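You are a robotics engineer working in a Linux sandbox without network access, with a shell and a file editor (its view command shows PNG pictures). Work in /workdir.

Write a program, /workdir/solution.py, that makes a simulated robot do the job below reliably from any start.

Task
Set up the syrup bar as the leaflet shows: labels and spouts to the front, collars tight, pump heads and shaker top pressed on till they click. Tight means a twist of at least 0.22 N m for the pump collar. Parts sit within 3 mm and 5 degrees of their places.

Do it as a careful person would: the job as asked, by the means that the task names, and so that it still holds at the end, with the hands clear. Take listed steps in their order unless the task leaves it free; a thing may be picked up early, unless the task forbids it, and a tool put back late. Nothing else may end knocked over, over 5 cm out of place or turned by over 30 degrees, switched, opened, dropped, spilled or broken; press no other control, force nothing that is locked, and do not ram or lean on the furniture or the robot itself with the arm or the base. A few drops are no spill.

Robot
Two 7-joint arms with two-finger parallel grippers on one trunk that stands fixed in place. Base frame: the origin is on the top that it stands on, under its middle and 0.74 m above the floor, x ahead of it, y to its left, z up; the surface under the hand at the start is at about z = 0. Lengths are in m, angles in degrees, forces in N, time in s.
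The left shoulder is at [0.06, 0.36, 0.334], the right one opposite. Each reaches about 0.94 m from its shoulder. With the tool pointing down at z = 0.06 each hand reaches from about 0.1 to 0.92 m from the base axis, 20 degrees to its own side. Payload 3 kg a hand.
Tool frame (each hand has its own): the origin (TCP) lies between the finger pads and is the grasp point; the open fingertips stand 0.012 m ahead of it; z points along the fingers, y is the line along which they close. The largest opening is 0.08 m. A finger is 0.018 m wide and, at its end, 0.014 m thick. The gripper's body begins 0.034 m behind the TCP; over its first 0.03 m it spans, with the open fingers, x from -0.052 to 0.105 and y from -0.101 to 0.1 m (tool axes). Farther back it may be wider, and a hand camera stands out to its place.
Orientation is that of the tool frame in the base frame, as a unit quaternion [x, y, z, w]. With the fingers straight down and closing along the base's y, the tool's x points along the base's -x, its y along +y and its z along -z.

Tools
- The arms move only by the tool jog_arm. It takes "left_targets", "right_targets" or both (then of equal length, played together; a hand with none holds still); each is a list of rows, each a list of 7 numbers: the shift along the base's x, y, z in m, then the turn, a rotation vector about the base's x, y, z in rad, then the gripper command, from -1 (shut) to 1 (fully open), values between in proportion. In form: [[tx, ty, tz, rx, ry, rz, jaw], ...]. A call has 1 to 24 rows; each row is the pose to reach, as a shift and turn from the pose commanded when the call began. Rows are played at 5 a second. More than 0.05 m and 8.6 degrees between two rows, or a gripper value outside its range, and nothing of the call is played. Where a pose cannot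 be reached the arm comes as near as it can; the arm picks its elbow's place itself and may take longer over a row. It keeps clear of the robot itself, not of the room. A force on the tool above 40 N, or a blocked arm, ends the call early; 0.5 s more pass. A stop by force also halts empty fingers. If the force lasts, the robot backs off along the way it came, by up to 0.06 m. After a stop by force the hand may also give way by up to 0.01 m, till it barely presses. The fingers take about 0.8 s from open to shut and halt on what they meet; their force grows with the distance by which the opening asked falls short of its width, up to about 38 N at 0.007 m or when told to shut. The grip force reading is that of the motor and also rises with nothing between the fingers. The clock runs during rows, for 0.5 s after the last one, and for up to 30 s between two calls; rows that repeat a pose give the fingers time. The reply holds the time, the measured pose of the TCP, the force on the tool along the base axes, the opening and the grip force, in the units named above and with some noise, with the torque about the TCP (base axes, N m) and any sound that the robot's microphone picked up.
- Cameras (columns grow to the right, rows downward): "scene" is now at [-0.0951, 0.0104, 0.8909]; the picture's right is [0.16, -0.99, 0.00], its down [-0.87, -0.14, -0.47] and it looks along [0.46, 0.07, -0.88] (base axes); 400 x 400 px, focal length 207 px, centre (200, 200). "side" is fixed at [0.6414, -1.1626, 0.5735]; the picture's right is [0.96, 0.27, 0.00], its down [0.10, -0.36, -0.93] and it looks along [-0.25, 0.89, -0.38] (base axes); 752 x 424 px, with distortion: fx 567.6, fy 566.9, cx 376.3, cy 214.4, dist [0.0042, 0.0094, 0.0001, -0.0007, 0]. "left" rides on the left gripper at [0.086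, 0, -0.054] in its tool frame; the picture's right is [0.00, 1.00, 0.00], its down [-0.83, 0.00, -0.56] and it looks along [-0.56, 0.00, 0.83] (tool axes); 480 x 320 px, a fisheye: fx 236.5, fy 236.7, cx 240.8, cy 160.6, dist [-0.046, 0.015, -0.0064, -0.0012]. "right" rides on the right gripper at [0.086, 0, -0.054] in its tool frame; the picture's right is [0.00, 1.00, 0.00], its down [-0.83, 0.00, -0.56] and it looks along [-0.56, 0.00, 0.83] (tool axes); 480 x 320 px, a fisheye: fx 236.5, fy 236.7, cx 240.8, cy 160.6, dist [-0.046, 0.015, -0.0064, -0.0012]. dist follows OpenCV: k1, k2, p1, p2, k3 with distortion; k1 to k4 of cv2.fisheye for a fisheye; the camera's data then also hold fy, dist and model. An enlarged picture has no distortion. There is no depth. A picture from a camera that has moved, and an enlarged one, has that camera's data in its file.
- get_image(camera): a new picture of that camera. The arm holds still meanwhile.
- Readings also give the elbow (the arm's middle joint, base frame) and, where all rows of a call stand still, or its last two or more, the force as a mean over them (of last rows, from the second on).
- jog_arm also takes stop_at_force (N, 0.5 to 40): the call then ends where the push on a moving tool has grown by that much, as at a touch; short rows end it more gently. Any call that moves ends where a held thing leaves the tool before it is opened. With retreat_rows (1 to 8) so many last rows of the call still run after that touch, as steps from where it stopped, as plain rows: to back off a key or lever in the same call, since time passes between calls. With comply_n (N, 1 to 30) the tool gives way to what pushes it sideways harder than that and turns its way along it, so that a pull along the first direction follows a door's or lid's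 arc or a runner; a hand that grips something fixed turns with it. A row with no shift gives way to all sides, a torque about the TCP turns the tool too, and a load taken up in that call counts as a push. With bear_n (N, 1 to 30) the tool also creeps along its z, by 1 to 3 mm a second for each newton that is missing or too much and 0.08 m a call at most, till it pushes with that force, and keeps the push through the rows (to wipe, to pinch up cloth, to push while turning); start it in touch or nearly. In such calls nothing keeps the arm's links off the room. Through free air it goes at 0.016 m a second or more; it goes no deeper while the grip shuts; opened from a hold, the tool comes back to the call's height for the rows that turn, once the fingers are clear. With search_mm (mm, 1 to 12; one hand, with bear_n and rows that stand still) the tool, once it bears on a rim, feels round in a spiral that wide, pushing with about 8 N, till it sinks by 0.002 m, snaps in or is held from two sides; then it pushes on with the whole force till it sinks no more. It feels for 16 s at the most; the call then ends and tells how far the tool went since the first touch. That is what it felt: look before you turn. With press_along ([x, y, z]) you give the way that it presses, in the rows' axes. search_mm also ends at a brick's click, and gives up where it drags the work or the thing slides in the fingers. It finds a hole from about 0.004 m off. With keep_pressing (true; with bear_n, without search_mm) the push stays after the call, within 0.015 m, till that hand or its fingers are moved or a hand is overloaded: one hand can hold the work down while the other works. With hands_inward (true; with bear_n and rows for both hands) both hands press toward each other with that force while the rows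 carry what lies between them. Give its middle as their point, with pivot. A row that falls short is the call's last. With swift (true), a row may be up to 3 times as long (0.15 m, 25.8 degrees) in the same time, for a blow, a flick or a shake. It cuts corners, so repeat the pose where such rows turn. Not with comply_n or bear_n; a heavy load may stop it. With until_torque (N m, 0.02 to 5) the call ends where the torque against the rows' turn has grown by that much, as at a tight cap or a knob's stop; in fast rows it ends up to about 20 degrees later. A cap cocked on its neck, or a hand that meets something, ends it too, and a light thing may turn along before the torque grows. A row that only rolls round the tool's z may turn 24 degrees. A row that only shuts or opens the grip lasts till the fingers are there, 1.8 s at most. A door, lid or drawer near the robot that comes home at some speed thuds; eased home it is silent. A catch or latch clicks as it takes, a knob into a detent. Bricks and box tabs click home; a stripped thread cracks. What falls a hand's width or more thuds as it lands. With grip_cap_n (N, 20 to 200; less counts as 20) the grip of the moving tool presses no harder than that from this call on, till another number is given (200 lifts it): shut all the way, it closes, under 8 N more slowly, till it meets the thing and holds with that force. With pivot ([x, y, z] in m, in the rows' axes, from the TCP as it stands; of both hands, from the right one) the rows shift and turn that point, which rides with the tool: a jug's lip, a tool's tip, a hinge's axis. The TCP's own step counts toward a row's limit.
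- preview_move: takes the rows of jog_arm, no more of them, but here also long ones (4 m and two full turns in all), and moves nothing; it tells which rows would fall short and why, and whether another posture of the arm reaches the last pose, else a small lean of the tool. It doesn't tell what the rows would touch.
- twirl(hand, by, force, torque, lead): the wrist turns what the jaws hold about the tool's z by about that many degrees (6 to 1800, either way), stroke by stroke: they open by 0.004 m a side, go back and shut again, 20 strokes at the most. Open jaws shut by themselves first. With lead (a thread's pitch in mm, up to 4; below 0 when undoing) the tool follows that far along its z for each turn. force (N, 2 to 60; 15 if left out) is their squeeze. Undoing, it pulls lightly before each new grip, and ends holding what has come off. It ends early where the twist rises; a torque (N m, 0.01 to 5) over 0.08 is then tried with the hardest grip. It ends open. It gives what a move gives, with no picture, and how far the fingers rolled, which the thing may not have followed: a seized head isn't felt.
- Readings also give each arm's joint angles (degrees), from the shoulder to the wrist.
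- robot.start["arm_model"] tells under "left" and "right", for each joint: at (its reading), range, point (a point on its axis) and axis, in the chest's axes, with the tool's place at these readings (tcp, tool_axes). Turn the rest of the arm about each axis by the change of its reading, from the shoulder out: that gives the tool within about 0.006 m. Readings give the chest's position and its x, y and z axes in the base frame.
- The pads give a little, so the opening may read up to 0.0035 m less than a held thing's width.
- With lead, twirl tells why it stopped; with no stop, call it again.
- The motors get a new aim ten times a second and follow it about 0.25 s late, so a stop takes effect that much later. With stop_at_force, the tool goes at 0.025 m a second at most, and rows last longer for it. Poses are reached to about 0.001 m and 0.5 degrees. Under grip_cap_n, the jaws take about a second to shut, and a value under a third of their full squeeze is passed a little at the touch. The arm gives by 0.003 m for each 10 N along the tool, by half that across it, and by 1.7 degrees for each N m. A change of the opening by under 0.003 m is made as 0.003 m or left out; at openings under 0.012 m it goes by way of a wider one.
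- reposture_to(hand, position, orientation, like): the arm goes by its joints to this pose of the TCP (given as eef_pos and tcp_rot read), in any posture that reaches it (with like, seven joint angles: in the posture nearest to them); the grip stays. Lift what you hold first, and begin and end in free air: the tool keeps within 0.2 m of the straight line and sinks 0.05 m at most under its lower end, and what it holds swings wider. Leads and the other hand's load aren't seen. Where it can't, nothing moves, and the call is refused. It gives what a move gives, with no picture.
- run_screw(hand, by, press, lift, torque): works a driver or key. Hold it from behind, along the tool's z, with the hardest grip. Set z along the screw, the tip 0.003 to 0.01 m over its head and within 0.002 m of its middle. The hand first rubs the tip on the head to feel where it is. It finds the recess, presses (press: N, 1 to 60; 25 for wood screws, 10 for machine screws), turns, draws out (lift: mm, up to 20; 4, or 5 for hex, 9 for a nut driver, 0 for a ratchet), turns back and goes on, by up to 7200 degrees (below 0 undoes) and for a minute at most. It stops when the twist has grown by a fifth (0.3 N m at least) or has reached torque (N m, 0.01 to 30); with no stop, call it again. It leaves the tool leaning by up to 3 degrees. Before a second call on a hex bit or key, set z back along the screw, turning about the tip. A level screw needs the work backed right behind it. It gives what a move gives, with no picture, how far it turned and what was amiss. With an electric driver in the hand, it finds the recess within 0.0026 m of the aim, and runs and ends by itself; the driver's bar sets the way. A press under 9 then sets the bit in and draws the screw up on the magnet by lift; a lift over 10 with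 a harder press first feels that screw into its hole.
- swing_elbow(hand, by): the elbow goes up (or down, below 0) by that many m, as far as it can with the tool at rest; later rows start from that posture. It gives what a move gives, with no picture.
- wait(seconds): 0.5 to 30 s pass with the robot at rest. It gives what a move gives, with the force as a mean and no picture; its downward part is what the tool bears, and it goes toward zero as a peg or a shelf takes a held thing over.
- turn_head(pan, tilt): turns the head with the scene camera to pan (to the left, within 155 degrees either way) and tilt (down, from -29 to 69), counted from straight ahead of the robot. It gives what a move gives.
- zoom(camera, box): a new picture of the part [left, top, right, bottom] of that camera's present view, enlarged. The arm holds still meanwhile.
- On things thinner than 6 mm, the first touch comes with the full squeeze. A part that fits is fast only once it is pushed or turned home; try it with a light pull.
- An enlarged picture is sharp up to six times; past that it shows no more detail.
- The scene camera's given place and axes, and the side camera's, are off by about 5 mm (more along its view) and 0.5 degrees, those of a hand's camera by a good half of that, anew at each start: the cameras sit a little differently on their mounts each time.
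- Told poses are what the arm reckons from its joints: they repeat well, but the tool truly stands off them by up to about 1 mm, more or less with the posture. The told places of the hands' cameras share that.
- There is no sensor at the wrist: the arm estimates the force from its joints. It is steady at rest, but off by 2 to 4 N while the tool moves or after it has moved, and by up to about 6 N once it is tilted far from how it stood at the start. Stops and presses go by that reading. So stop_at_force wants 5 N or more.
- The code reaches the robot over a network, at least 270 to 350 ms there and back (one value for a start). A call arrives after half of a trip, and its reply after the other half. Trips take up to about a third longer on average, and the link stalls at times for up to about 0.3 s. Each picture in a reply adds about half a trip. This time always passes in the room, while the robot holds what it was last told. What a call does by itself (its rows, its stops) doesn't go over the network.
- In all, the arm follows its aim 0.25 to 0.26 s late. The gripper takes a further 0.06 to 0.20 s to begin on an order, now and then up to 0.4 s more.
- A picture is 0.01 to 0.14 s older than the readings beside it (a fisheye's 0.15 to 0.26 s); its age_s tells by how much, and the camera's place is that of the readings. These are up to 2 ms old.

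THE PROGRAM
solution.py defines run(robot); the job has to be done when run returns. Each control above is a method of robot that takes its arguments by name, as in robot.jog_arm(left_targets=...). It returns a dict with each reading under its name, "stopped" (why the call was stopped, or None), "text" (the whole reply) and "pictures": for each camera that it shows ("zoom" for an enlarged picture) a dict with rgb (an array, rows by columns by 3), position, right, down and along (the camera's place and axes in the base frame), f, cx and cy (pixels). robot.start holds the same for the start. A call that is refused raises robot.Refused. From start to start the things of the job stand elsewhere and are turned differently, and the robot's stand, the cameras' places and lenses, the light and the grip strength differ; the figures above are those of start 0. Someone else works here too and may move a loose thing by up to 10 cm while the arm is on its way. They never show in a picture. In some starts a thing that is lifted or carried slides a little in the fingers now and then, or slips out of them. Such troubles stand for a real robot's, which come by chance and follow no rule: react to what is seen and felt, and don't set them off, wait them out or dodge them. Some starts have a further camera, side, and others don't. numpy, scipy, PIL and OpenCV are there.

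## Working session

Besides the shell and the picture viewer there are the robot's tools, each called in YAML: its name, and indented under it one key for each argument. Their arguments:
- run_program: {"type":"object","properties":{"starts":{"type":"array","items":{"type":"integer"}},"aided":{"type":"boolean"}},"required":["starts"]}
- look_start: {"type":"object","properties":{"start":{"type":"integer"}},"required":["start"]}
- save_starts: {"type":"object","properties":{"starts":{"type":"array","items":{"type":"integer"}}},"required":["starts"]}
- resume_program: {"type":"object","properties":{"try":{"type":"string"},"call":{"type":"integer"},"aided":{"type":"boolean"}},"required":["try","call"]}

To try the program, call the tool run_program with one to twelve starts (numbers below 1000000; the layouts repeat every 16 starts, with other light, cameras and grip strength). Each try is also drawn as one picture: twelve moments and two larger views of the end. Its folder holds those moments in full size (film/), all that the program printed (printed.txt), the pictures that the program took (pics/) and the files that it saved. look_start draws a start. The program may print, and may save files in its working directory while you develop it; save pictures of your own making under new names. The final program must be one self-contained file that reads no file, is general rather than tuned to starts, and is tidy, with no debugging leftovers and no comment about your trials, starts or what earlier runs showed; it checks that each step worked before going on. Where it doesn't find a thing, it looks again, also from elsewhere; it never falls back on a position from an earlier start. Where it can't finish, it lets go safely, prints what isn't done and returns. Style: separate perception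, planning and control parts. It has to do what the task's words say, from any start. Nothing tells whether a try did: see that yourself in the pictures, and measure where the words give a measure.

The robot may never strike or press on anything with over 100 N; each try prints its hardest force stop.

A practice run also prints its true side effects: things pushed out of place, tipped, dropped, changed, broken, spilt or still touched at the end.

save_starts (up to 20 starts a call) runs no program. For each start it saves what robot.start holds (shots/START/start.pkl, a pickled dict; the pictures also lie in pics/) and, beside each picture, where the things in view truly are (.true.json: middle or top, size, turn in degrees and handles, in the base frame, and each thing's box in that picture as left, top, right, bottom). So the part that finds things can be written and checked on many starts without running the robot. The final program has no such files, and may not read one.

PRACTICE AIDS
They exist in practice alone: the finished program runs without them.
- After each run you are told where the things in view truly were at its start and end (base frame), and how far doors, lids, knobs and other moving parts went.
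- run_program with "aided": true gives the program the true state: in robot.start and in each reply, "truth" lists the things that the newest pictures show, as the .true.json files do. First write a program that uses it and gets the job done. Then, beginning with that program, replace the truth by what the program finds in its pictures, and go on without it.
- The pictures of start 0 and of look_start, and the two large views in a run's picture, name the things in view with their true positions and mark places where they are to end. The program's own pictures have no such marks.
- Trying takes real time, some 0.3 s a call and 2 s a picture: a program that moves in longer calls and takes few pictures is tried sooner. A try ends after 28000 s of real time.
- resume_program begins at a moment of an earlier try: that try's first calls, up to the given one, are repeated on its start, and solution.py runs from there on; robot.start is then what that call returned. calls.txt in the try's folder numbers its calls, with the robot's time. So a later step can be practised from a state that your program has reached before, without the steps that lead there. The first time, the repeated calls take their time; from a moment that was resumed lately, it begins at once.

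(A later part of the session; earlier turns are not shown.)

run_program:
  starts: [208,209,210,211,212,213,214,215,216,217]
  aided: true

```text
start 208: the program ran to its end; ended at 1556 s after 609 calls; force stops 0; side effects: none; picture: runs/042_start208/film.png
truly, at the start (base frame, m): syrup stand middle [0.432, 0.036, 0.022], turned -90.0 degrees; drip trough middle [0.323, 0.05, 0.01], turned -90.0 degrees; cake batter syrup flask middle [0.605, 0.294, 0.068], turned 87.0 degrees; pump middle [0.488, -0.253, 0.084], turned -92.0 degrees; chocolate syrup flask middle [0.335, 0.304, 0.068], turned 155.0 degrees; pump middle [0.487, -0.305, 0.084], turned -92.0 degrees; raspberry syrup flask middle [0.313, 0.541, 0.068], turned 54.0 degrees; pump middle [0.485, -0.357, 0.084], turned -92.0 degrees; mint syrup flask middle [0.101, 0.201, 0.068], turned -18.0 degrees; pump middle [0.483, -0.409, 0.084], turned -92.0 degrees; sprinkle shaker middle [0.417, 0.443, 0.034], turned -180.0 degrees; pump collar middle [0.208, -0.178, 0.009], turned -122.0 degrees; pump head middle [0.353, -0.217, 0.011], turned -10.0 degrees; pump collar middle [0.259, -0.303, 0.009], turned -68.0 degrees; pump head middle [0.384, -0.378, 0.011], turned 140.0 degrees; pump collar middle [0.179, -0.299, 0.009], turned -75.0 degrees
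truly, at the end (base frame, m): syrup stand middle [0.432, 0.036, 0.022], turned -90.0 degrees; drip trough middle [0.398, 0.073, 0.026], turned -90.0 degrees; cake batter syrup flask middle [0.459, 0.189, 0.084], turned -90.0 degrees; pump middle [0.459, 0.188, 0.113], turned -2.0 degrees; chocolate syrup flask middle [0.457, 0.113, 0.084], turned -90.0 degrees; pump middle [0.457, 0.113, 0.113], turned -28.0 degrees; raspberry syrup flask middle [0.457, 0.036, 0.084], turned -89.0 degrees; pump middle [0.457, 0.035, 0.113], turned -33.0 degrees; mint syrup flask middle [0.458, -0.04, 0.084], turned -90.0 degrees; pump middle [0.458, -0.04, 0.113], turned -54.0 degrees; sprinkle shaker middle [0.456, -0.116, 0.05], turned -1.0 degrees; pump collar middle [0.459, 0.189, 0.147], turned -50.0 degrees; pump head middle [0.436, 0.035, 0.191], turned -90.0 degrees; pump collar middle [0.457, 0.113, 0.147], turned 12.0 degrees; pump head middle [0.438, -0.04, 0.191], turned -91.0 degrees; pump collar middle [0.457, 0.036, 0.147], turned -88.0 degrees
The syrup bar is set up.

start 209: the program ran to its end; ended at 1550 s after 596 calls; force stops 0; side effects: none; picture: runs/042_start209/film.png
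truly, at the start (base frame, m): syrup stand middle [0.387, -0.157, 0.022], turned -89.0 degrees; drip trough middle [0.269, -0.099, 0.01], turned -87.0 degrees; cake batter syrup flask middle [0.112, 0.227, 0.068], turned -179.0 degrees; pump middle [0.536, -0.434, 0.084], turned -119.0 degrees; chocolate syrup flask middle [0.483, 0.3, 0.068], turned 24.0 degrees; pump middle [0.511, -0.48, 0.084], turned -119.0 degrees; raspberry syrup flask middle [0.478, 0.111, 0.068], turned -178.0 degrees; pump middle [0.486, -0.525, 0.084], turned -119.0 degrees; mint syrup flask middle [0.19, -0.003, 0.068], turned -14.0 degrees; pump middle [0.461, -0.571, 0.084], turned -119.0 degrees; sprinkle shaker middle [0.235, 0.3, 0.034], turned 130.0 degrees; pump collar middle [0.19, -0.337, 0.009], turned -99.0 degrees; pump head middle [0.335, -0.4, 0.011], turned 70.0 degrees; pump collar middle [0.241, -0.42, 0.009], turned -69.0 degrees; pump head middle [0.365, -0.509, 0.011], turned 27.0 degrees; pump collar middle [0.169, -0.524, 0.009], turned 147.0 degrees
truly, at the end (base frame, m): syrup stand middle [0.387, -0.157, 0.022], turned -89.0 degrees; drip trough middle [0.353, -0.119, 0.026], turned -89.0 degrees; cake batter syrup flask middle [0.41, -0.003, 0.084], turned -88.0 degrees; pump middle [0.41, -0.004, 0.113], turned -89.0 degrees; chocolate syrup flask middle [0.412, -0.08, 0.084], turned -87.0 degrees; pump middle [0.411, -0.08, 0.113], turned -58.0 degrees; raspberry syrup flask middle [0.413, -0.156, 0.084], turned -87.0 degrees; pump middle [0.413, -0.157, 0.113], turned -56.0 degrees; mint syrup flask middle [0.415, -0.231, 0.084], turned -88.0 degrees; pump middle [0.415, -0.232, 0.113], turned -86.0 degrees; sprinkle shaker middle [0.416, -0.307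, 0.05], turned 71.0 degrees; pump collar middle [0.415, -0.231, 0.147], turned -144.0 degrees; pump head middle [0.393, -0.157, 0.191], turned -89.0 degrees; pump collar middle [0.412, -0.08, 0.147], turned 13.0 degrees; pump head middle [0.395, -0.232, 0.191], turned -89.0 degrees; pump collar middle [0.413, -0.156, 0.147], turned -104.0 degrees
Stopped: the shaker top could not be fitted.
Not done, or not confirmed: shaker top.

start 210: the program ran to its end; ended at 1886 s after 710 calls; force stops 0; side effects: none; picture: runs/042_start210/film.png
truly, at the start (base frame, m): syrup stand middle [0.397, 0.147, 0.022], turned -90.0 degrees; drip trough middle [0.231, 0.184, 0.01], turned -83.0 degrees; cake batter syrup flask middle [0.55, 0.5, 0.068], turned 56.0 degrees; pump middle [0.496, -0.153, 0.084], turned -100.0 degrees; chocolate syrup flask middle [0.218, 0.638, 0.068], turned -21.0 degrees; pump middle [0.487, -0.204, 0.084], turned -100.0 degrees; raspberry syrup flask middle [0.457, 0.556, 0.068], turned 134.0 degrees; pump middle [0.479, -0.255, 0.084], turned -100.0 degrees; mint syrup flask middle [0.384, 0.417, 0.068], turned 37.0 degrees; pump middle [0.47, -0.307, 0.084], turned -100.0 degrees; sprinkle shaker middle [0.335, 0.574, 0.034], turned -115.0 degrees; pump collar middle [0.198, -0.012, 0.009], turned -179.0 degrees; pump head middle [0.364, -0.109, 0.011], turned 97.0 degrees; pump collar middle [0.185, -0.143, 0.009], turned -108.0 degrees; pump head middle [0.366, -0.196, 0.011], turned -7.0 degrees; pump collar middle [0.26, -0.16, 0.009], turned -89.0 degrees
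truly, at the end (base frame, m): syrup stand middle [0.396, 0.146, 0.022], turned -90.0 degrees; drip trough middle [0.362, 0.183, 0.026], turned -89.0 degrees; cake batter syrup flask middle [0.42, 0.299, 0.084], turned -88.0 degrees; pump middle [0.42, 0.299, 0.113], turned -118.0 degrees; chocolate syrup flask middle [0.421, 0.224, 0.084], turned -90.0 degrees; pump middle [0.421, 0.223, 0.113], turned -29.0 degrees; raspberry syrup flask middle [0.421, 0.146, 0.084], turned -90.0 degrees; pump middle [0.421, 0.146, 0.113], turned -60.0 degrees; mint syrup flask middle [0.423, 0.07, 0.084], turned -89.0 degrees; pump middle [0.422, 0.07, 0.113], turned -30.0 degrees; sprinkle shaker middle [0.422, -0.006, 0.05], turned -175.0 degrees; pump collar middle [0.42, 0.299, 0.147], turned 175.0 degrees; pump head middle [0.401, 0.223, 0.191], turned -89.0 degrees; pump collar middle [0.421, 0.146, 0.147], turned -61.0 degrees; pump head middle [0.401, 0.146, 0.191], turned -90.0 degrees; pump collar middle [0.421, 0.224, 0.147], turned -10.0 degrees
The syrup bar is set up.

start 211: the program ran to its end; ended at 1576 s after 640 calls; force stops 0; side effects: none; picture: runs/042_start211/film.png
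truly, at the start (base frame, m): syrup stand middle [0.392, -0.154, 0.022], turned 90.0 degrees; drip trough middle [0.24, -0.112, 0.01], turned -93.0 degrees; cake batter syrup flask middle [0.362, 0.198, 0.068], turned -29.0 degrees; pump middle [0.49, -0.406, 0.084], turned -95.0 degrees; chocolate syrup flask middle [0.118, -0.083, 0.068], turned 83.0 degrees; pump middle [0.486, -0.458, 0.084], turned -95.0 degrees; raspberry syrup flask middle [0.466, 0.236, 0.068], turned 20.0 degrees; pump middle [0.481, -0.51, 0.084], turned -95.0 degrees; mint syrup flask middle [0.133, 0.005, 0.068], turned 171.0 degrees; pump middle [0.477, -0.562, 0.084], turned -95.0 degrees; sprinkle shaker middle [0.366, 0.34, 0.034], turned -82.0 degrees; pump collar middle [0.28, -0.384, 0.009], turned -101.0 degrees; pump head middle [0.403, -0.448, 0.011], turned -7.0 degrees; pump collar middle [0.188, -0.458, 0.009], turned -57.0 degrees; pump head middle [0.333, -0.483, 0.011], turned -121.0 degrees; pump collar middle [0.208, -0.534, 0.009], turned -98.0 degrees
truly, at the end (base frame, m): syrup stand middle [0.392, -0.154, 0.022], turned 90.0 degrees; drip trough middle [0.426, -0.193, 0.026], turned -90.0 degrees; cake batter syrup flask middle [0.368, -0.307, 0.084], turned 90.0 degrees; pump middle [0.369, -0.307, 0.113], turned -116.0 degrees; chocolate syrup flask middle [0.367, -0.23, 0.084], turned 92.0 degrees; pump middle [0.367, -0.23, 0.113], turned -57.0 degrees; raspberry syrup flask middle [0.367, -0.154, 0.084], turned 90.0 degrees; pump middle [0.367, -0.153, 0.113], turned -60.0 degrees; mint syrup flask middle [0.366, -0.078, 0.084], turned 92.0 degrees; pump middle [0.366, -0.078, 0.113], turned -28.0 degrees; sprinkle shaker middle [0.365, -0.002, 0.05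], turned 159.0 degrees; pump collar middle [0.368, -0.307, 0.147], turned -83.0 degrees; pump head middle [0.387, -0.078, 0.191], turned 90.0 degrees; pump collar middle [0.367, -0.154, 0.147], turned 159.0 degrees; pump head middle [0.389, -0.307, 0.191], turned 91.0 degrees; pump collar middle [0.366, -0.078, 0.147], turned 11.0 degrees
The syrup bar is set up.

start 212: the program ran to its end; ended at 1408 s after 562 calls; force stops 0; side effects: none; picture: runs/042_start212/film.png
truly, at the start (base frame, m): syrup stand middle [0.435, -0.06, 0.022], turned -92.0 degrees; drip trough middle [0.296, -0.017, 0.01], turned -93.0 degrees; cake batter syrup flask middle [0.456, 0.334, 0.068], turned 88.0 degrees; pump middle [0.469, -0.329, 0.084], turned -96.0 degrees; chocolate syrup flask middle [0.494, 0.224, 0.068], turned -153.0 degrees; pump middle [0.463, -0.381, 0.084], turned -96.0 degrees; raspberry syrup flask middle [0.5, 0.438, 0.068], turned -49.0 degrees; pump middle [0.458, -0.433, 0.084], turned -96.0 degrees; mint syrup flask middle [0.343, 0.293, 0.068], turned 107.0 degrees; pump middle [0.453, -0.484, 0.084], turned -96.0 degrees; sprinkle shaker middle [0.327, 0.408, 0.034], turned -61.0 degrees; pump collar middle [0.185, -0.288, 0.009], turned -116.0 degrees; pump head middle [0.351, -0.298, 0.011], turned 111.0 degrees; pump collar middle [0.248, -0.316, 0.009], turned -99.0 degrees; pump head middle [0.355, -0.383, 0.011], turned 33.0 degrees; pump collar middle [0.206, -0.429, 0.009], turned -69.0 degrees
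truly, at the end (base frame, m): syrup stand middle [0.434, -0.06, 0.022], turned -92.0 degrees; drip trough middle [0.401, -0.021, 0.026], turned -92.0 degrees; cake batter syrup flask middle [0.464, 0.092, 0.084], turned -90.0 degrees; pump middle [0.464, 0.091, 0.113], turned -30.0 degrees; chocolate syrup flask middle [0.463, 0.016, 0.084], turned -91.0 degrees; pump middle [0.463, 0.016, 0.113], turned -31.0 degrees; raspberry syrup flask middle [0.459, -0.061, 0.084], turned -91.0 degrees; pump middle [0.459, -0.061, 0.113], turned -62.0 degrees; mint syrup flask middle [0.458, -0.137, 0.084], turned -91.0 degrees; pump middle [0.458, -0.138, 0.113], turned -61.0 degrees; sprinkle shaker middle [0.456, -0.212, 0.05], turned -94.0 degrees; pump collar middle [0.463, 0.016, 0.147], turned -40.0 degrees; pump head middle [0.439, -0.06, 0.191], turned -92.0 degrees; pump collar middle [0.464, 0.092, 0.147], turned -20.0 degrees; pump head middle [0.438, -0.137, 0.191], turned -91.0 degrees; pump collar middle [0.459, -0.061, 0.147], turned 159.0 degrees
The syrup bar is set up.

start 213: the program ran to its end; ended at 1548 s after 621 calls; force stops 0; side effects: none; picture: runs/042_start213/film.png
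truly, at the start (base frame, m): syrup stand middle [0.38, -0.05, 0.022], turned -89.0 degrees; drip trough middle [0.508, 0.028, 0.01], turned -99.0 degrees; cake batter syrup flask middle [0.436, 0.245, 0.068], turned -175.0 degrees; pump middle [0.482, -0.354, 0.084], turned -105.0 degrees; chocolate syrup flask middle [0.506, 0.471, 0.068], turned 173.0 degrees; pump middle [0.469, -0.404, 0.084], turned -105.0 degrees; raspberry syrup flask middle [0.498, 0.348, 0.068], turned -135.0 degrees; pump middle [0.455, -0.455, 0.084], turned -105.0 degrees; mint syrup flask middle [0.208, 0.011, 0.068], turned 123.0 degrees; pump middle [0.442, -0.505, 0.084], turned -105.0 degrees; sprinkle shaker middle [0.229, 0.412, 0.034], turned -48.0 degrees; pump collar middle [0.168, -0.248, 0.009], turned 109.0 degrees; pump head middle [0.328, -0.306, 0.011], turned -11.0 degrees; pump collar middle [0.227, -0.219, 0.009], turned -91.0 degrees; pump head middle [0.349, -0.4, 0.011], turned -20.0 degrees; pump collar middle [0.232, -0.449, 0.009], turned -94.0 degrees
truly, at the end (base frame, m): syrup stand middle [0.38, -0.049, 0.022], turned -89.0 degrees; drip trough middle [0.347, -0.013, 0.026], turned -89.0 degrees; cake batter syrup flask middle [0.404, 0.103, 0.084], turned -90.0 degrees; pump middle [0.404, 0.103, 0.113], turned -63.0 degrees; chocolate syrup flask middle [0.404, 0.026, 0.084], turned -90.0 degrees; pump middle [0.404, 0.026, 0.113], turned -59.0 degrees; raspberry syrup flask middle [0.406, -0.05, 0.084], turned -90.0 degrees; pump middle [0.406, -0.05, 0.113], turned -61.0 degrees; mint syrup flask middle [0.407, -0.126, 0.084], turned -89.0 degrees; pump middle [0.407, -0.125, 0.113], turned -59.0 degrees; sprinkle shaker middle [0.408, -0.201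, 0.05], turned -48.0 degrees; pump collar middle [0.404, 0.026, 0.147], turned 36.0 degrees; pump head middle [0.386, -0.05, 0.191], turned -89.0 degrees; pump collar middle [0.404, 0.103, 0.147], turned -102.0 degrees; pump head middle [0.386, -0.126, 0.191], turned -90.0 degrees; pump collar middle [0.406, -0.05, 0.147], turned 14.0 degrees
The syrup bar is set up.

start 214: the program ran to its end; ended at 1506 s after 613 calls; force stops 0; side effects: none; picture: runs/042_start214/film.png
truly, at the start (base frame, m): syrup stand middle [0.367, -0.011, 0.022], turned -87.0 degrees; drip trough middle [0.174, -0.002, 0.01], turned 54.0 degrees; cake batter syrup flask middle [0.355, 0.255, 0.068], turned -160.0 degrees; pump middle [0.416, -0.355, 0.084], turned -62.0 degrees; chocolate syrup flask middle [0.583, 0.41, 0.068], turned -24.0 degrees; pump middle [0.441, -0.401, 0.084], turned -62.0 degrees; raspberry syrup flask middle [0.489, 0.021, 0.068], turned 53.0 degrees; pump middle [0.465, -0.447, 0.084], turned -62.0 degrees; mint syrup flask middle [0.513, 0.26, 0.068], turned -8.0 degrees; pump middle [0.49, -0.493, 0.084], turned -62.0 degrees; sprinkle shaker middle [0.346, 0.335, 0.034], turned -76.0 degrees; pump collar middle [0.136, -0.214, 0.009], turned 123.0 degrees; pump head middle [0.311, -0.269, 0.011], turned -3.0 degrees; pump collar middle [0.223, -0.34, 0.009], turned -136.0 degrees; pump head middle [0.328, -0.381, 0.011], turned -6.0 degrees; pump collar middle [0.227, -0.413, 0.009], turned -62.0 degrees
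truly, at the end (base frame, m): syrup stand middle [0.366, -0.013, 0.022], turned -87.0 degrees; drip trough middle [0.33, 0.022, 0.026], turned 93.0 degrees; cake batter syrup flask middle [0.384, 0.141, 0.084], turned -88.0 degrees; pump middle [0.383, 0.141, 0.113], turned -147.0 degrees; chocolate syrup flask middle [0.387, 0.065, 0.084], turned -87.0 degrees; pump middle [0.387, 0.065, 0.113], turned -28.0 degrees; raspberry syrup flask middle [0.392, -0.012, 0.084], turned -86.0 degrees; pump middle [0.392, -0.012, 0.113], turned -36.0 degrees; mint syrup flask middle [0.397, -0.088, 0.084], turned -88.0 degrees; pump middle [0.396, -0.087, 0.113], turned 1.0 degrees; sprinkle shaker middle [0.4, -0.164, 0.05], turned -103.0 degrees; pump collar middle [0.384, 0.141, 0.147], turned 116.0 degrees; pump head middle [0.372, -0.013, 0.191], turned -87.0 degrees; pump collar middle [0.387, 0.065, 0.147], turned -151.0 degrees; pump head middle [0.376, -0.089, 0.191], turned -87.0 degrees; pump collar middle [0.392, -0.012, 0.147], turned -168.0 degrees
The syrup bar is set up.

start 215: the program ran to its end; ended at 1432 s after 605 calls; force stops 0; side effects: none; picture: runs/042_start215/film.png
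truly, at the start (base frame, m): syrup stand middle [0.389, 0.16, 0.022], turned -90.0 degrees; drip trough middle [0.179, 0.23, 0.01], turned -89.0 degrees; cake batter syrup flask middle [0.506, 0.184, 0.068], turned -155.0 degrees; pump middle [0.43, -0.134, 0.084], turned -58.0 degrees; chocolate syrup flask middle [0.274, 0.189, 0.068], turned -130.0 degrees; pump middle [0.457, -0.179, 0.084], turned -58.0 degrees; raspberry syrup flask middle [0.331, 0.42, 0.068], turned -6.0 degrees; pump middle [0.485, -0.223, 0.084], turned -58.0 degrees; mint syrup flask middle [0.193, 0.654, 0.068], turned -87.0 degrees; pump middle [0.512, -0.267, 0.084], turned -58.0 degrees; sprinkle shaker middle [0.367, 0.597, 0.034], turned -129.0 degrees; pump collar middle [0.233, -0.081, 0.009], turned -65.0 degrees; pump head middle [0.336, -0.086, 0.011], turned 5.0 degrees; pump collar middle [0.152, -0.124, 0.009], turned -118.0 degrees; pump head middle [0.322, -0.19, 0.011], turned -19.0 degrees; pump collar middle [0.196, -0.207, 0.009], turned -69.0 degrees
truly, at the end (base frame, m): syrup stand middle [0.39, 0.16, 0.022], turned -90.0 degrees; drip trough middle [0.359, 0.199, 0.029], turned -89.0 degrees; cake batter syrup flask middle [0.416, 0.313, 0.084], turned -89.0 degrees; pump middle [0.415, 0.313, 0.113], turned -59.0 degrees; chocolate syrup flask middle [0.416, 0.237, 0.084], turned -89.0 degrees; pump middle [0.415, 0.237, 0.113], turned -58.0 degrees; raspberry syrup flask middle [0.415, 0.16, 0.084], turned -90.0 degrees; pump middle [0.415, 0.16, 0.113], turned -31.0 degrees; mint syrup flask middle [0.415, 0.084, 0.084], turned -90.0 degrees; pump middle [0.414, 0.084, 0.113], turned -29.0 degrees; sprinkle shaker middle [0.415, 0.008, 0.05], turned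 20.0 degrees; pump collar middle [0.416, 0.313, 0.147], turned 13.0 degrees; pump head middle [0.395, 0.237, 0.191], turned -90.0 degrees; pump collar middle [0.416, 0.237, 0.147], turned -38.0 degrees; pump head middle [0.394, 0.16, 0.191], turned -90.0 degrees; pump collar middle [0.415, 0.16, 0.147], turned -20.0 degrees
The syrup bar is set up.

start 216: the program ran to its end; ended at 1429 s after 564 calls; force stops 0; side effects: none; picture: runs/042_start216/film.png
truly, at the start (base frame, m): syrup stand middle [0.414, 0.186, 0.022], turned -88.0 degrees; drip trough middle [0.205, 0.177, 0.01], turned 53.0 degrees; cake batter syrup flask middle [0.176, 0.468, 0.068], turned -122.0 degrees; pump middle [0.433, -0.099, 0.084], turned -93.0 degrees; chocolate syrup flask middle [0.356, 0.484, 0.068], turned -156.0 degrees; pump middle [0.431, -0.151, 0.084], turned -93.0 degrees; raspberry syrup flask middle [0.63, 0.452, 0.068], turned 32.0 degrees; pump middle [0.428, -0.203, 0.084], turned -93.0 degrees; mint syrup flask middle [0.528, 0.452, 0.068], turned 110.0 degrees; pump middle [0.426, -0.255, 0.084], turned -93.0 degrees; sprinkle shaker middle [0.375, 0.628, 0.034], turned -87.0 degrees; pump collar middle [0.151, -0.005, 0.009], turned -55.0 degrees; pump head middle [0.347, -0.102, 0.011], turned 13.0 degrees; pump collar middle [0.185, -0.084, 0.009], turned -36.0 degrees; pump head middle [0.345, -0.194, 0.011], turned -9.0 degrees; pump collar middle [0.137, -0.208, 0.009], turned -126.0 degrees
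truly, at the end (base frame, m): syrup stand middle [0.414, 0.186, 0.022], turned -88.0 degrees; drip trough middle [0.38, 0.224, 0.026], turned -88.0 degrees; cake batter syrup flask middle [0.434, 0.339, 0.084], turned -87.0 degrees; pump middle [0.434, 0.339, 0.113], turned -87.0 degrees; chocolate syrup flask middle [0.437, 0.263, 0.084], turned -89.0 degrees; pump middle [0.437, 0.263, 0.113], turned -57.0 degrees; raspberry syrup flask middle [0.439, 0.187, 0.084], turned -88.0 degrees; pump middle [0.439, 0.188, 0.113], turned -57.0 degrees; mint syrup flask middle [0.442, 0.112, 0.084], turned -87.0 degrees; pump middle [0.442, 0.112, 0.113], turned -55.0 degrees; sprinkle shaker middle [0.445, 0.035, 0.05], turned 65.0 degrees; pump collar middle [0.434, 0.339, 0.147], turned 86.0 degrees; pump head middle [0.419, 0.186, 0.191], turned -86.0 degrees; pump collar middle [0.437, 0.263, 0.147], turned 43.0 degrees; pump head middle [0.421, 0.111, 0.191], turned -88.0 degrees; pump collar middle [0.442, 0.112, 0.147], turned -45.0 degrees
The syrup bar is set up.

start 217: the program ran to its end; ended at 1372 s after 558 calls; force stops 0; side effects: none; picture: runs/042_start217/film.png
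truly, at the start (base frame, m): syrup stand middle [0.422, -0.047, 0.022], turned -95.0 degrees; drip trough middle [0.189, 0.004, 0.01], turned -136.0 degrees; cake batter syrup flask middle [0.187, 0.348, 0.068], turned -8.0 degrees; pump middle [0.48, -0.364, 0.084], turned -116.0 degrees; chocolate syrup flask middle [0.507, 0.201, 0.068], turned 85.0 degrees; pump middle [0.458, -0.41, 0.084], turned -116.0 degrees; raspberry syrup flask middle [0.485, 0.35, 0.068], turned 156.0 degrees; pump middle [0.435, -0.457, 0.084], turned -116.0 degrees; mint syrup flask middle [0.395, 0.287, 0.068], turned 138.0 degrees; pump middle [0.413, -0.504, 0.084], turned -116.0 degrees; sprinkle shaker middle [0.379, 0.421, 0.034], turned 52.0 degrees; pump collar middle [0.145, -0.218, 0.009], turned 96.0 degrees; pump head middle [0.333, -0.298, 0.011], turned 4.0 degrees; pump collar middle [0.192, -0.291, 0.009], turned -72.0 degrees; pump head middle [0.336, -0.402, 0.011], turned 2.0 degrees; pump collar middle [0.234, -0.404, 0.009], turned -103.0 degrees
truly, at the end (base frame, m): syrup stand middle [0.422, -0.047, 0.022], turned -95.0 degrees; drip trough middle [0.392, -0.006, 0.026], turned -95.0 degrees; cake batter syrup flask middle [0.459, 0.102, 0.084], turned -95.0 degrees; pump middle [0.459, 0.102, 0.113], turned -95.0 degrees; chocolate syrup flask middle [0.454, 0.027, 0.084], turned -94.0 degrees; pump middle [0.454, 0.028, 0.113], turned -64.0 degrees; raspberry syrup flask middle [0.447, -0.05, 0.084], turned -96.0 degrees; pump middle [0.447, -0.049, 0.113], turned -66.0 degrees; mint syrup flask middle [0.441, -0.125, 0.084], turned -96.0 degrees; pump middle [0.441, -0.126, 0.113], turned -66.0 degrees; sprinkle shaker middle [0.434, -0.201,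 0.05], turned -43.0 degrees; pump collar middle [0.459, 0.102, 0.147], turned 137.0 degrees; pump head middle [0.427, -0.048, 0.191], turned -95.0 degrees; pump collar middle [0.447, -0.05, 0.147], turned -119.0 degrees; pump head middle [0.421, -0.124, 0.191], turned -94.0 degrees; pump collar middle [0.441, -0.125, 0.147], turned 150.0 degrees
The syrup bar is set up.
```

```bash
cd /workdir; export OMP_NUM_THREADS=1 OPENBLAS_NUM_THREADS=1; python3 dev/chk.py 042
```

```text
208 1555s worst 1.9mm 1deg snaps 5 tight 4 thuds 0 spiral 1 | mint flask: the mint flask does not stand right; collar of the cake batter flask: the pump collar is not where it was; The syrup bar is set up. 
209 1549s worst 2.0mm 2deg snaps 4 tight 4 thuds 1 spiral 1 | sprinkle shaker: the sprinkle shaker is not where it was; shaker top: the arm stopped on its way: stopped (left hand): the held thing left the tool; the commanded pose is now the measured one; shaker top: the shaker top slipped in the fingers; shaker top: the shaker top is not where it was; shaker top: there is no way to get there x7; Stopped: the shaker top could not be fitted.; Not done, or not confirmed: shaker top. 
210 1884s worst 2.1mm 2deg snaps 5 tight 4 thuds 0 spiral 1 | cake batter flask: the hand did not get through x2; cake batter flask: the cake batter flask is not where it was x3; The syrup bar is set up. | bad fits #108 batter flask#0 16.5
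211 1574s worst 2.7mm 2deg snaps 5 tight 4 thuds 0 spiral 2 | collar of the raspberry flask: the hand did not get through; collar of the raspberry flask: the pump collar is not where it was; sprinkle shaker: the sprinkle shaker is not where it was; The syrup bar is set up. | bad fits #564 prinkle shaker 8.2 #567 prinkle shaker 5.0
212 1407s worst 2.0mm 2deg snaps 5 tight 4 thuds 0 spiral 2 | The syrup bar is set up. 
213 1546s worst 1.8mm 1deg snaps 5 tight 4 thuds 0 spiral 0 | cake batter flask: the hand did not get through; The syrup bar is set up. 
214 1504s worst 1.7mm 1deg snaps 5 tight 4 thuds 0 spiral 3 | head of the mint flask: the pump head does not go in; The syrup bar is set up. | bad fits #193 in hand 13.0
215 1431s worst 4.0mm 1deg snaps 5 tight 4 thuds 0 spiral 2 | drip trough: the stand is not where it was; drip trough: the drip trough does not go in; The syrup bar is set up. OFF drip trough [-1.   2.5  3. ] 1deg tilt 9 | bad fits #99 measure stand 4.4 #114 in hand 4.7 #142 measure stand 5.6 #145 measure stand 6.3
216 1427s worst 1.4mm 2deg snaps 5 tight 4 thuds 0 spiral 0 | head of the mint flask: the arm stopped on its way: stopped (right hand): the held thing left the tool; the commanded pose is now the measured one; The syrup bar is set up. | bad fits #493 sure pump head 4.1
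217 1370s worst 1.7mm 1deg snaps 5 tight 4 thuds 0 spiral 0 | cake batter flask: the hand did not get through; head of the raspberry flask: the pump head is not where it was; The syrup bar is set up. 
```

View /workdir/v/a.png

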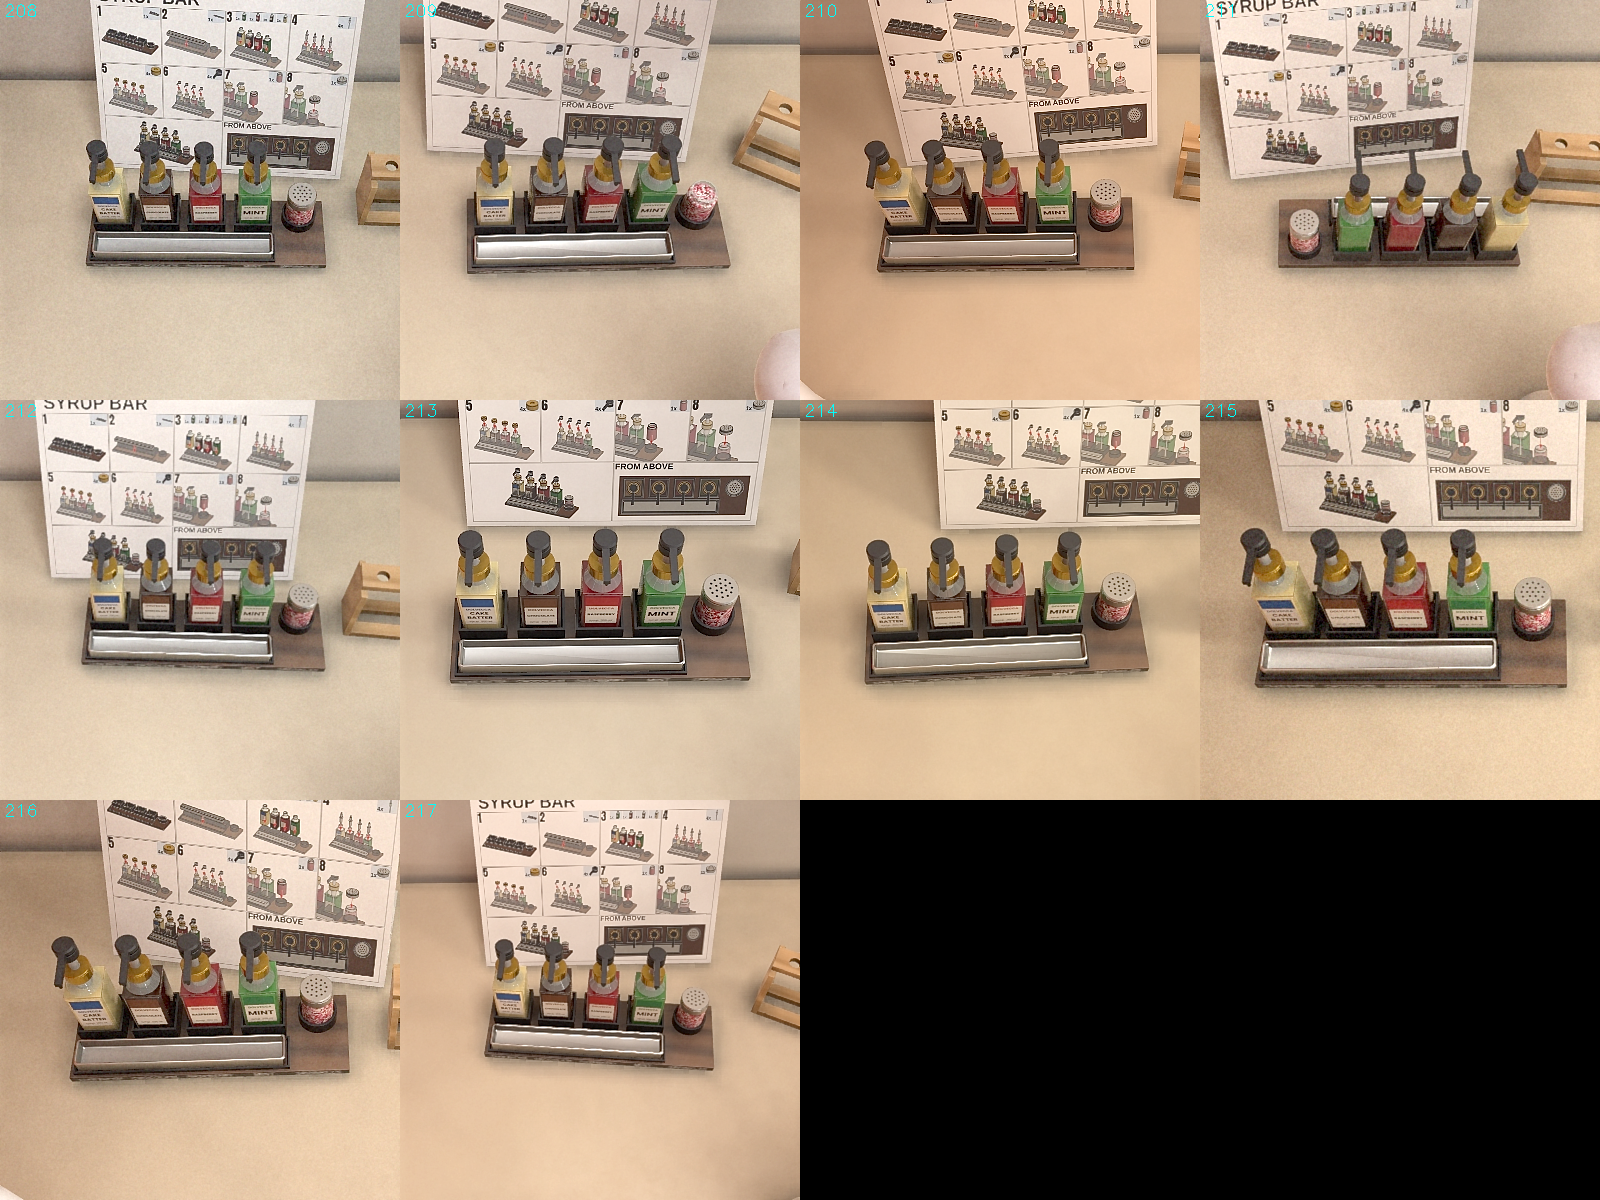

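```bash
cd /workdir; sed -n 1,45p runs/042_start215/log.txt | grep -v "^#" | cut -c1-150; W=190 dev/ctx 042_start215 '== drip trough' 0 130
```

```text
   #12 found stand [395. 159.   0.] ERR [ 5.6 -1.1  0. ] yaw -0.0 tilt 0.0/0
   calibrated left ERR [ 1.   0.5 -0. ] yaw -0.3 tilt 0.0/0
   calibrated right ERR [ 1.  -0.9 -0. ] yaw -0.0 tilt 0.0/0
   calibrated scene ERR [ 1.  -0.9 -0. ] yaw -0.0 tilt 0.0/0
   #35 found cake batter flask [506. 183.   0.] ERR [ 0.2 -0.9 -0.5] yaw -0.4 tilt 0.0/0
   #35 found chocolate flask [276. 188.   0.] ERR [ 1.6 -0.6 -0.5] yaw -3.9 tilt 0.0/0
   #35 found raspberry flask [333. 417.   0.] ERR [ 2.2 -2.7 -0.5] yaw 2.0 tilt 0.0/0
   #35 found sprinkle shaker [370. 595.   0.] ERR [ 2.9 -2.   0. ] yaw -0.0 tilt 0.0/0
   #35 found drip trough [181. 228.   0.] ERR [ 2.3 -1.5  0. ] yaw -0.4 tilt 0.0/0
   #35 found pump collar [ 155. -123.    0.] ERR [ 2.5  0.7 -0.5] yaw 0.0 tilt 0.0/0
== drip trough
CHECKPOINT 47 cpu 42 real 205
area [[-0.02 0.7800000000000005] [-0.85 0.8080000000000016]]
 stand [390.02 159.1 -0. ] -90 ERR [ 1. -0.9 -0. ] yaw -0.0 tilt 0.0/0
 leaflet [574.32 151.08 -0.02] -90 
 cake batter flask [506.23 183.11 0. ] 25 {3: 0.0} ERR [ 0.2 -0.9 -0.5] yaw -0.4 tilt 0.0/0
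 chocolate flask [275.58 188.39 0. ] 46 {3: 0.0} ERR [ 1.6 -0.6 -0.5] yaw -3.9 tilt 0.0/0
 raspberry flask [333.17 417.35 0. ] -4 {0: 0.27 3: 0.0} ERR [ 2.2 -2.7 -0.5] yaw 2.0 tilt 0.0/0
 sprinkle shaker [369.89 594.99 0. ] 0 ERR [ 2.9 -2. 0. ] yaw -0.0 tilt 0.0/0
 drip trough [181.26 228.48 0. ] 91 ERR [ 2.3 -1.5 0. ] yaw -0.4 tilt 0.0/0
 pump collar [ 154.53 -123.35 0. ] 0 ERR [ 2.5 0.7 -0.5] yaw 0.0 tilt 0.0/0
 pump collar [ 198.18 -206.24 0. ] 0 ERR [ 2.2 0.8 -0.5] yaw -0.0 tilt 0.0/0
 pump collar [234.59 -80.86 0. ] 0 ERR [ 1.6 0.1 -0.5] yaw -0.0 tilt 0.0/0
 pump collar [ 247.65 -303.32 0. ] 0 
 pump head [ 329.34 -169.82 0. ] -19 ERR [ 0.6 0.8 -0.5] yaw -0.3 tilt 0.0/0
 pump head [335.39 -65.6 0. ] 4 ERR [ 0.9 -0. -0.5] yaw -0.9 tilt 0.0/0
 pump head [258.58 323.14 0. ] 31 
 shaker top [252.41 1.37 0. ] 18 
 rack [ 471.43 -200.87 0. ] 122 
 pump [ 512.31 -267.3 6. ] 122 ERR [ 0.3 -0.3 0. ] yaw 0.0 tilt 0.0/0
 pump [ 485.06 -223.01 6. ] 122 ERR [ 0.1 -0. 0. ] yaw 0.0 tilt 0.0/0
 pump [ 457.81 -178.72 6. ] 122 ERR [0.8 0.3 0. ] yaw 0.0 tilt 0.0/0
 pump [ 430.56 -134.43 6. ] 122 ERR [ 0.6 -0.4 0. ] yaw 0.0 tilt 0.0/0
 pump head [271.46 538.6 0. ] -114 
 mint flask [192.85 654.51 0. ] 3 {1: 0.0} ERR [-0.1 0.5 -0.5] yaw -0.2 tilt 0.0/0
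#48 rep l p [0.292 0.6293 0.4056] F [0.4 0.4 -0.2] w 0.08 0.1 dq 0 
#49 rep l p [0.3895 0.2065 0.8419] F [0.1 0.4 0.4] w 0.08 0.0 dq 2 
#50 rep r p [0.4002 0.1569 0.3433] F [0.7 -0.1 -1.4] w 0.08 0.1 dq 1 
#51 rep r p [0.2884 0.2012 0.198] F [-1.1 1.8 0.3] w 0.08 0.1 dq 1 
#52 jog r d=[0. 0. 0.] j=0.25 n=1 p [0.2886 0.2011 0.198] F [-0.7 1.9 0.2] w 0.0501 0.2 
 #53 measure chocolate flask 0.66 151 moved [-1.2 -0.3 0.1] 3.5 ERR [ 0.4 -0.8 -0.4] yaw -0.5 tilt 0.1/0
#54 jog r d=[ -5.4 -3.5 -19.3] r3.5 j=0.25 n=2 p [0.2824 0.1978 0.1784] F [1.9 1.1 -0.2] w 0.0501 0.0 
#55 jog {F10} r d=[ -8.4 -9.8 -48.3] j=0.25 n=3 p [0.2742 0.1882 0.1302] F [-1.1 0.5 -1.1] w 0.0501 0.0 
 #56 measure chocolate flask 0.5 194 moved [0.5 0.8 0.2] -1.2 ERR [ 0.9 -0. -0.3] yaw -1.6 tilt 0.1/0
#57 jog r d=[ 0.4 0.4 -0.2] r0.7 j=0.25 n=1 p [0.2742 0.1879 0.1298] F [-0.6 0.5 -0.5] w 0.0501 0.0 
#58 jog r d=[0.4 0.6 0.1] j=0.25 n=1 p [0.2753 0.1889 0.1296] F [-0.6 1.3 -1.0] w 0.0501 0.1 
#59 jog r d=[-0.3 0. 0.2] j=0.25 n=1 p [0.2753 0.1889 0.1299] F [-0.3 0.4 0.1] w 0.0501 0.0 
#60 jog r d=[0. 0. 0.] j=-1.00 n=1 p [0.2751 0.1889 0.1298] F [-0.7 0.7 -0.3] w 0.0279 27.0 
#61 jog r d=[ 0. 0. 60.] j=-1.00 n=5 p [0.2746 0.1889 0.1905] F [0.2 1.0 -5.8] w 0.0279 26.7 
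#62 rep r p [0.2741 0.1886 0.2497] F [-0.3 0.3 -5.0] w 0.0279 27.2 dq 0 
#63 rep r p [0.3805 -0.3125 0.3897] F [0.0 1.8 -4.3] w 0.0279 26.4 dq 0 
#64 rep r p [0.3802 -0.3124 0.1896] F [-0.2 -0.2 -4.0] w 0.0278 26.8 dq 1 
 #65 in hand 0.66 153 [-0.2 -1.3 -0.9] [ 0.3 0.2 -1.3] ERR [ 1.2 -1.2 0. ] yaw -0.5 tilt 0.2/0 | before ERR [ 1. 0. -0.8] yaw -1.9 tilt 0.1/0
#66 jog r d=[-0.4 1.3 -0.8] r1.4 j=-1.00 n=1 p [0.38 -0.3111 0.1895] F [0.6 0.9 -3.7] w 0.0278 26.4 
 #67 TRUTH new place chocolate syrup flask [0.378 -0.311 0.079] -180.0 0
#67 jog {F8} r d=[ 0. 0. -48.] j=-1.00 n=3 p [0.3796 -0.3116 0.1409] F [-0.8 0.4 -3.5] w 0.0278 26.7 
 #68 TRUTH new place chocolate syrup flask [0.379 -0.311 0.068] -180.0 0
#68 jog {F7} r d=[ 0. 0. -19.] j=-1.00 n=10 p [0.3798 -0.3109 0.1296] F [-0.2 -0.2 -2.3] w 0.0278 26.6 stopped in row 9: FORCE
#69 jog r d=[0. 0. 0.] j=0.25 n=1 p [0.3798 -0.311 0.1296] F [0.1 -0.2 0.7] w 0.0498 0.0 
#70 jog r d=[17.8 -0.3 67.7] j=0.25 n=4 p [0.3978 -0.3116 0.1979] F [-1.9 0.0 -0.9] w 0.0498 0.1 
#71 rep r p [0.397 -0.3119 0.2575] F [-0.6 0.9 -2.1] w 0.0498 0.1 dq 0 
#72 rep r p [0.2267 0.2125 0.1645] F [-0.6 0.4 -1.2] w 0.0498 0.1 dq 2 
 #73 measure drip trough 0.65 331 moved [-1.4 -0.8 -0.1] -0.2 ERR [ 0.9 -2.3 -0.1] yaw -0.6 tilt 0.0/0
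#74 rep r p [0.1622 0.2103 0.0895] F [0.2 -0.5 -0.7] w 0.0498 0.1 dq 2 
#75 jog r d=[0. 0. 0.] j=-0.55 n=1 p [0.1621 0.21 0.0895] F [0.2 -0.5 -0.6] w 0.0178 0.1 
 #76 measure drip trough 0.52 274 moved [-0.4 -0. 0.2] 0.2 ERR [ 0.5 -2.3 0.2] yaw -0.4 tilt 0.0/0
#77 jog r d=[ -1.8 4.4 -19.3] j=-0.55 n=1 p [0.1605 0.2139 0.0702] F [0.4 -0.3 -1.1] w 0.0178 0.2 
#78 jog {F10} r d=[ -0.1 12.9 -48.3] j=-0.55 n=3 p [0.1607 0.2272 0.0219] F [0.2 -0.1 -1.2] w 0.0178 0.1 
 #79 measure drip trough 0.52 165 moved [0.2 0. 0.1] 1.0 ERR [ 0.7 -2.3 0.1] yaw 0.6 tilt 0.0/0
#88 jog r d=[-0.1 -0. 0. ] r0.7 j=-0.55 n=1 p [0.1605 0.2272 0.0219] F [-0.7 -1.4 -1.5] w 0.0178 0.1 
#89 jog r d=[0. 0. 0.] j=-1.00 n=1 p [0.1606 0.2272 0.0219] F [-0.4 -1.3 -1.4] w 0.0027 26.5 
#90 jog r d=[ 0. 0. 60.] j=-1.00 n=5 p [0.1607 0.2271 0.082] F [1.8 -1.8 -3.7] w 0.0029 27.0 
#91 rep r p [0.1613 0.2279 0.2128] F [0.7 0.0 -4.5] w 0.0029 26.6 dq 1 
#92 rep r p [0.3377 0.1971 0.1329] F [-1.2 -0.5 -2.4] w 0.0027 26.9 dq 1 
#93 rep r p [0.3372 0.1973 0.0726] F [-0.8 -1.8 -1.8] w 0.0027 26.1 dq 1 
 #94 in hand 0.3 137 [ 0. 0.1 -0. ] [ 0.1 -0. -0.1] ERR [ 0.3 -0.7 0.7] yaw 0.2 tilt 0.1/10 | before ERR [ 0.4 -0.7 0.7] yaw 0.1 tilt 0.1/10
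 #94 measure stand 0.31 209 moved [-0.8 0.7 -0.1] -0.4 ERR [ 0.2 -0.2 -0.1] yaw -0.5 tilt 0.0/0
!! drip trough: the stand is not where it was
#95 jog r d=[-0. -0. -0.] j=-1.00 n=1 p [0.3372 0.1972 0.0727] F [-0.8 -1.8 -1.7] w 0.0027 26.4 
 #96 in hand 0.54 88 [-4.9 -1.8 0.3] [-0. 10.3 2.2] ERR [1.9 1.1 1.9] yaw -1.9 tilt 10.4/10 | before ERR [ 0.3 -0.8 0.8] yaw 0.2 tilt 0.1/10
 #96 measure stand 0.49 78 moved [ 1.7 0.8 -0.2] 0.4 ERR [ 2.8 -0.1 -0.2] yaw 0.4 tilt 0.1/0
#97 jog r d=[-0.1 -4.2 -1.9] r10.6 j=-1.00 n=2 p [0.3372 0.1925 0.0713] F [0.4 -0.3 -2.9] w 0.0027 26.8 
#98 jog {F8} r d=[ 0. 0. -25.] j=-1.00 n=2 p [0.3377 0.1921 0.0461] F [0.9 -0.1 -2.0] w 0.0027 26.8 
 #99 in hand 0.57 87 [-0.2 1.1 -0.3] [-0. 0. -0.1] ERR [1.3 0.7 2.4] yaw -1.6 tilt 0.1/0 | before ERR [2.4 0.7 2.1] yaw -1.7 tilt 0.1/0
 #99 measure stand 0.6 190 moved [ 1.6 3.2 -0.1] 0.5 ERR [ 4.4 3.1 -0.1] yaw 0.9 tilt 0.1/0
#100 jog r d=[ 2.4 2.7 -0.3] j=-1.00 n=1 p [0.3393 0.1954 0.0457] F [0.3 -0.2 -2.8] w 0.0027 27.1 
#101 jog {F8} r d=[ 0. 0. -1.] j=-1.00 n=1 p [0.3396 0.195 0.045] F [0.4 -0.1 -2.9] w 0.0027 27.4 
#102 jog r d=[ 0.1 0.4 -0.2] j=-1.00 n=1 p [0.3396 0.1963 0.0446] F [0.0 -1.1 -3.1] w 0.0027 27.6 
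#103 jog r d=[ 0.1 -0.4 0. ] j=-1.00 n=1 p [0.3396 0.1963 0.0446] F [0.1 -1.0 -3.0] w 0.0027 26.8 
#104 jog r d=[ 0.1 -0.4 0. ] j=-1.00 n=1 p [0.3399 0.1951 0.045] F [-0.6 -0.2 -2.8] w 0.0029 27.4 
#105 jog r d=[-0.1 0.4 -0.2] j=-1.00 n=1 p [0.3397 0.1952 0.0445] F [0.0 -0.4 -2.8] w 0.0027 26.9 
#106 jog r d=[0. 0.3 0.1] j=-1.00 n=1 p [0.3392 0.1966 0.0443] F [-0.1 -1.0 -2.5] w 0.0027 27.0 
#107 jog {F7} r d=[ 0. 0. -15.9] j=-1.00 n=8 p [0.3394 0.1962 0.0439] F [-1.2 0.2 -1.6] w 0.0029 26.8 stopped in row 3: FORCE
#108 jog {F11} r d=[ 0. 0. -17.9] j=-1.00 n=9 p [0.3392 0.1961 0.0439] F [-0.7 -2.0 -0.7] w 0.0029 26.9 stopped in row 4: FORCE
#109 jog {bear_n: 12 search_mm: 4} r d=[0. 0. 0.] j=-1.00 n=3 p [0.3381 0.1952 0.0387] F [-2.8 -0.5 -0.8] w 0.0029 27.0 the right tool went since the first touch: [-0.0017 -0.0011 -0.0051] |
!! drip trough: the drip trough does not go in
#110 jog r d=[ 1.6 0.5 31.9] r4.6 j=-1.00 n=2 p [0.3419 0.1947 0.0699] F [2.2 -0.7 -3.1] w 0.0027 27.3 
#111 rep r p [0.3413 0.1942 0.1988] F [1.5 0.4 -3.3] w 0.0027 27.1 dq 1 
#112 rep r p [0.1603 0.2225 0.2092] F [0.8 -0.6 -2.2] w 0.0027 27.6 dq 2 
#113 rep r p [0.1627 0.2235 0.0803] F [4.5 1.5 -1.4] w 0.0029 27.2 dq 2 
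 #114 in hand 0.59 95 [ 0.6 2. -3.1] [ 0.1 -4.3 -0.6] ERR [-0.6 -0.8 4.7] yaw 0.1 tilt 4.6/5 | before ERR [1.4 0.2 1.7] yaw -0.5 tilt 0.3/5
#115 jog r d=[ 1.9 1.7 -2.7] r4.4 j=-1.00 n=1 p [0.1632 0.225 0.0767] F [3.8 -1.1 -1.2] w 0.0029 27.2 
 #116 TRUTH new place drip trough [0.181 0.228 0.027] -89.0 5
#116 jog {F8} r d=[ 0. 0. -48.] j=-1.00 n=3 p [0.1627 0.2241 0.0386] F [3.5 -1.6 -2.5] w 0.0029 26.5 stopped in row 3: FORCE
#117 jog {F7} r d=[ 0. 0. -28.8] j=-1.00 n=15 p [0.1633 0.2244 0.0314] F [2.8 -1.5 -4.2] w 0.0029 26.6 stopped in row 6: FORCE
#118 jog r d=[0. 0. 0.] j=-0.55 n=1 p [0.162 0.2246 0.0323] F [0.3 -0.4 -1.9] w 0.0178 0.0 
#119 jog r d=[ 0.4 -24.5 65.6] j=-0.55 n=4 p [0.1628 0.1998 0.0978] F [0.3 -0.2 -2.3] w 0.0178 0.1 
#120 rep r p [0.2272 0.2114 0.1647] F [0.3 -0.2 -1.4] w 0.0178 0.2 dq 1 
 #121 measure drip trough 0.64 331 moved [ 0.3 0.2 -0.1] 0.4 ERR [ 0.4 -1.6 -0.1] yaw 0.1 tilt 0.0/0
#122 rep r p [0.1616 0.2085 0.0896] F [1.2 -0.9 -0.7] w 0.0178 0.1 dq 2 
#123 jog r d=[0. 0. 0.] j=-0.55 n=1 p [0.1616 0.2087 0.0898] F [1.3 -0.8 -0.7] w 0.0178 0.1 
 #124 measure drip trough 0.46 276 moved [0. 0. 0.1] 0.0 ERR [ 0.4 -1.6 0.1] yaw 0.1 tilt 0.0/0
#125 jog r d=[ 0.4 5.2 -19.3] j=-0.55 n=2 p [0.1624 0.214 0.0702] F [0.2 -0.5 0.1] w 0.0178 0.1 
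#126 jog {F10} r d=[ -0.3 12.9 -48.3] j=-0.55 n=3 p [0.162 0.2273 0.0219] F [0.3 0.8 0.0] w 0.0178 0.1 
 #127 measure drip trough 0.54 165 moved [ 0.4 0. -0.1] 0.1 ERR [ 0.8 -1.5 -0.1] yaw 0.2 tilt 0.0/0
```

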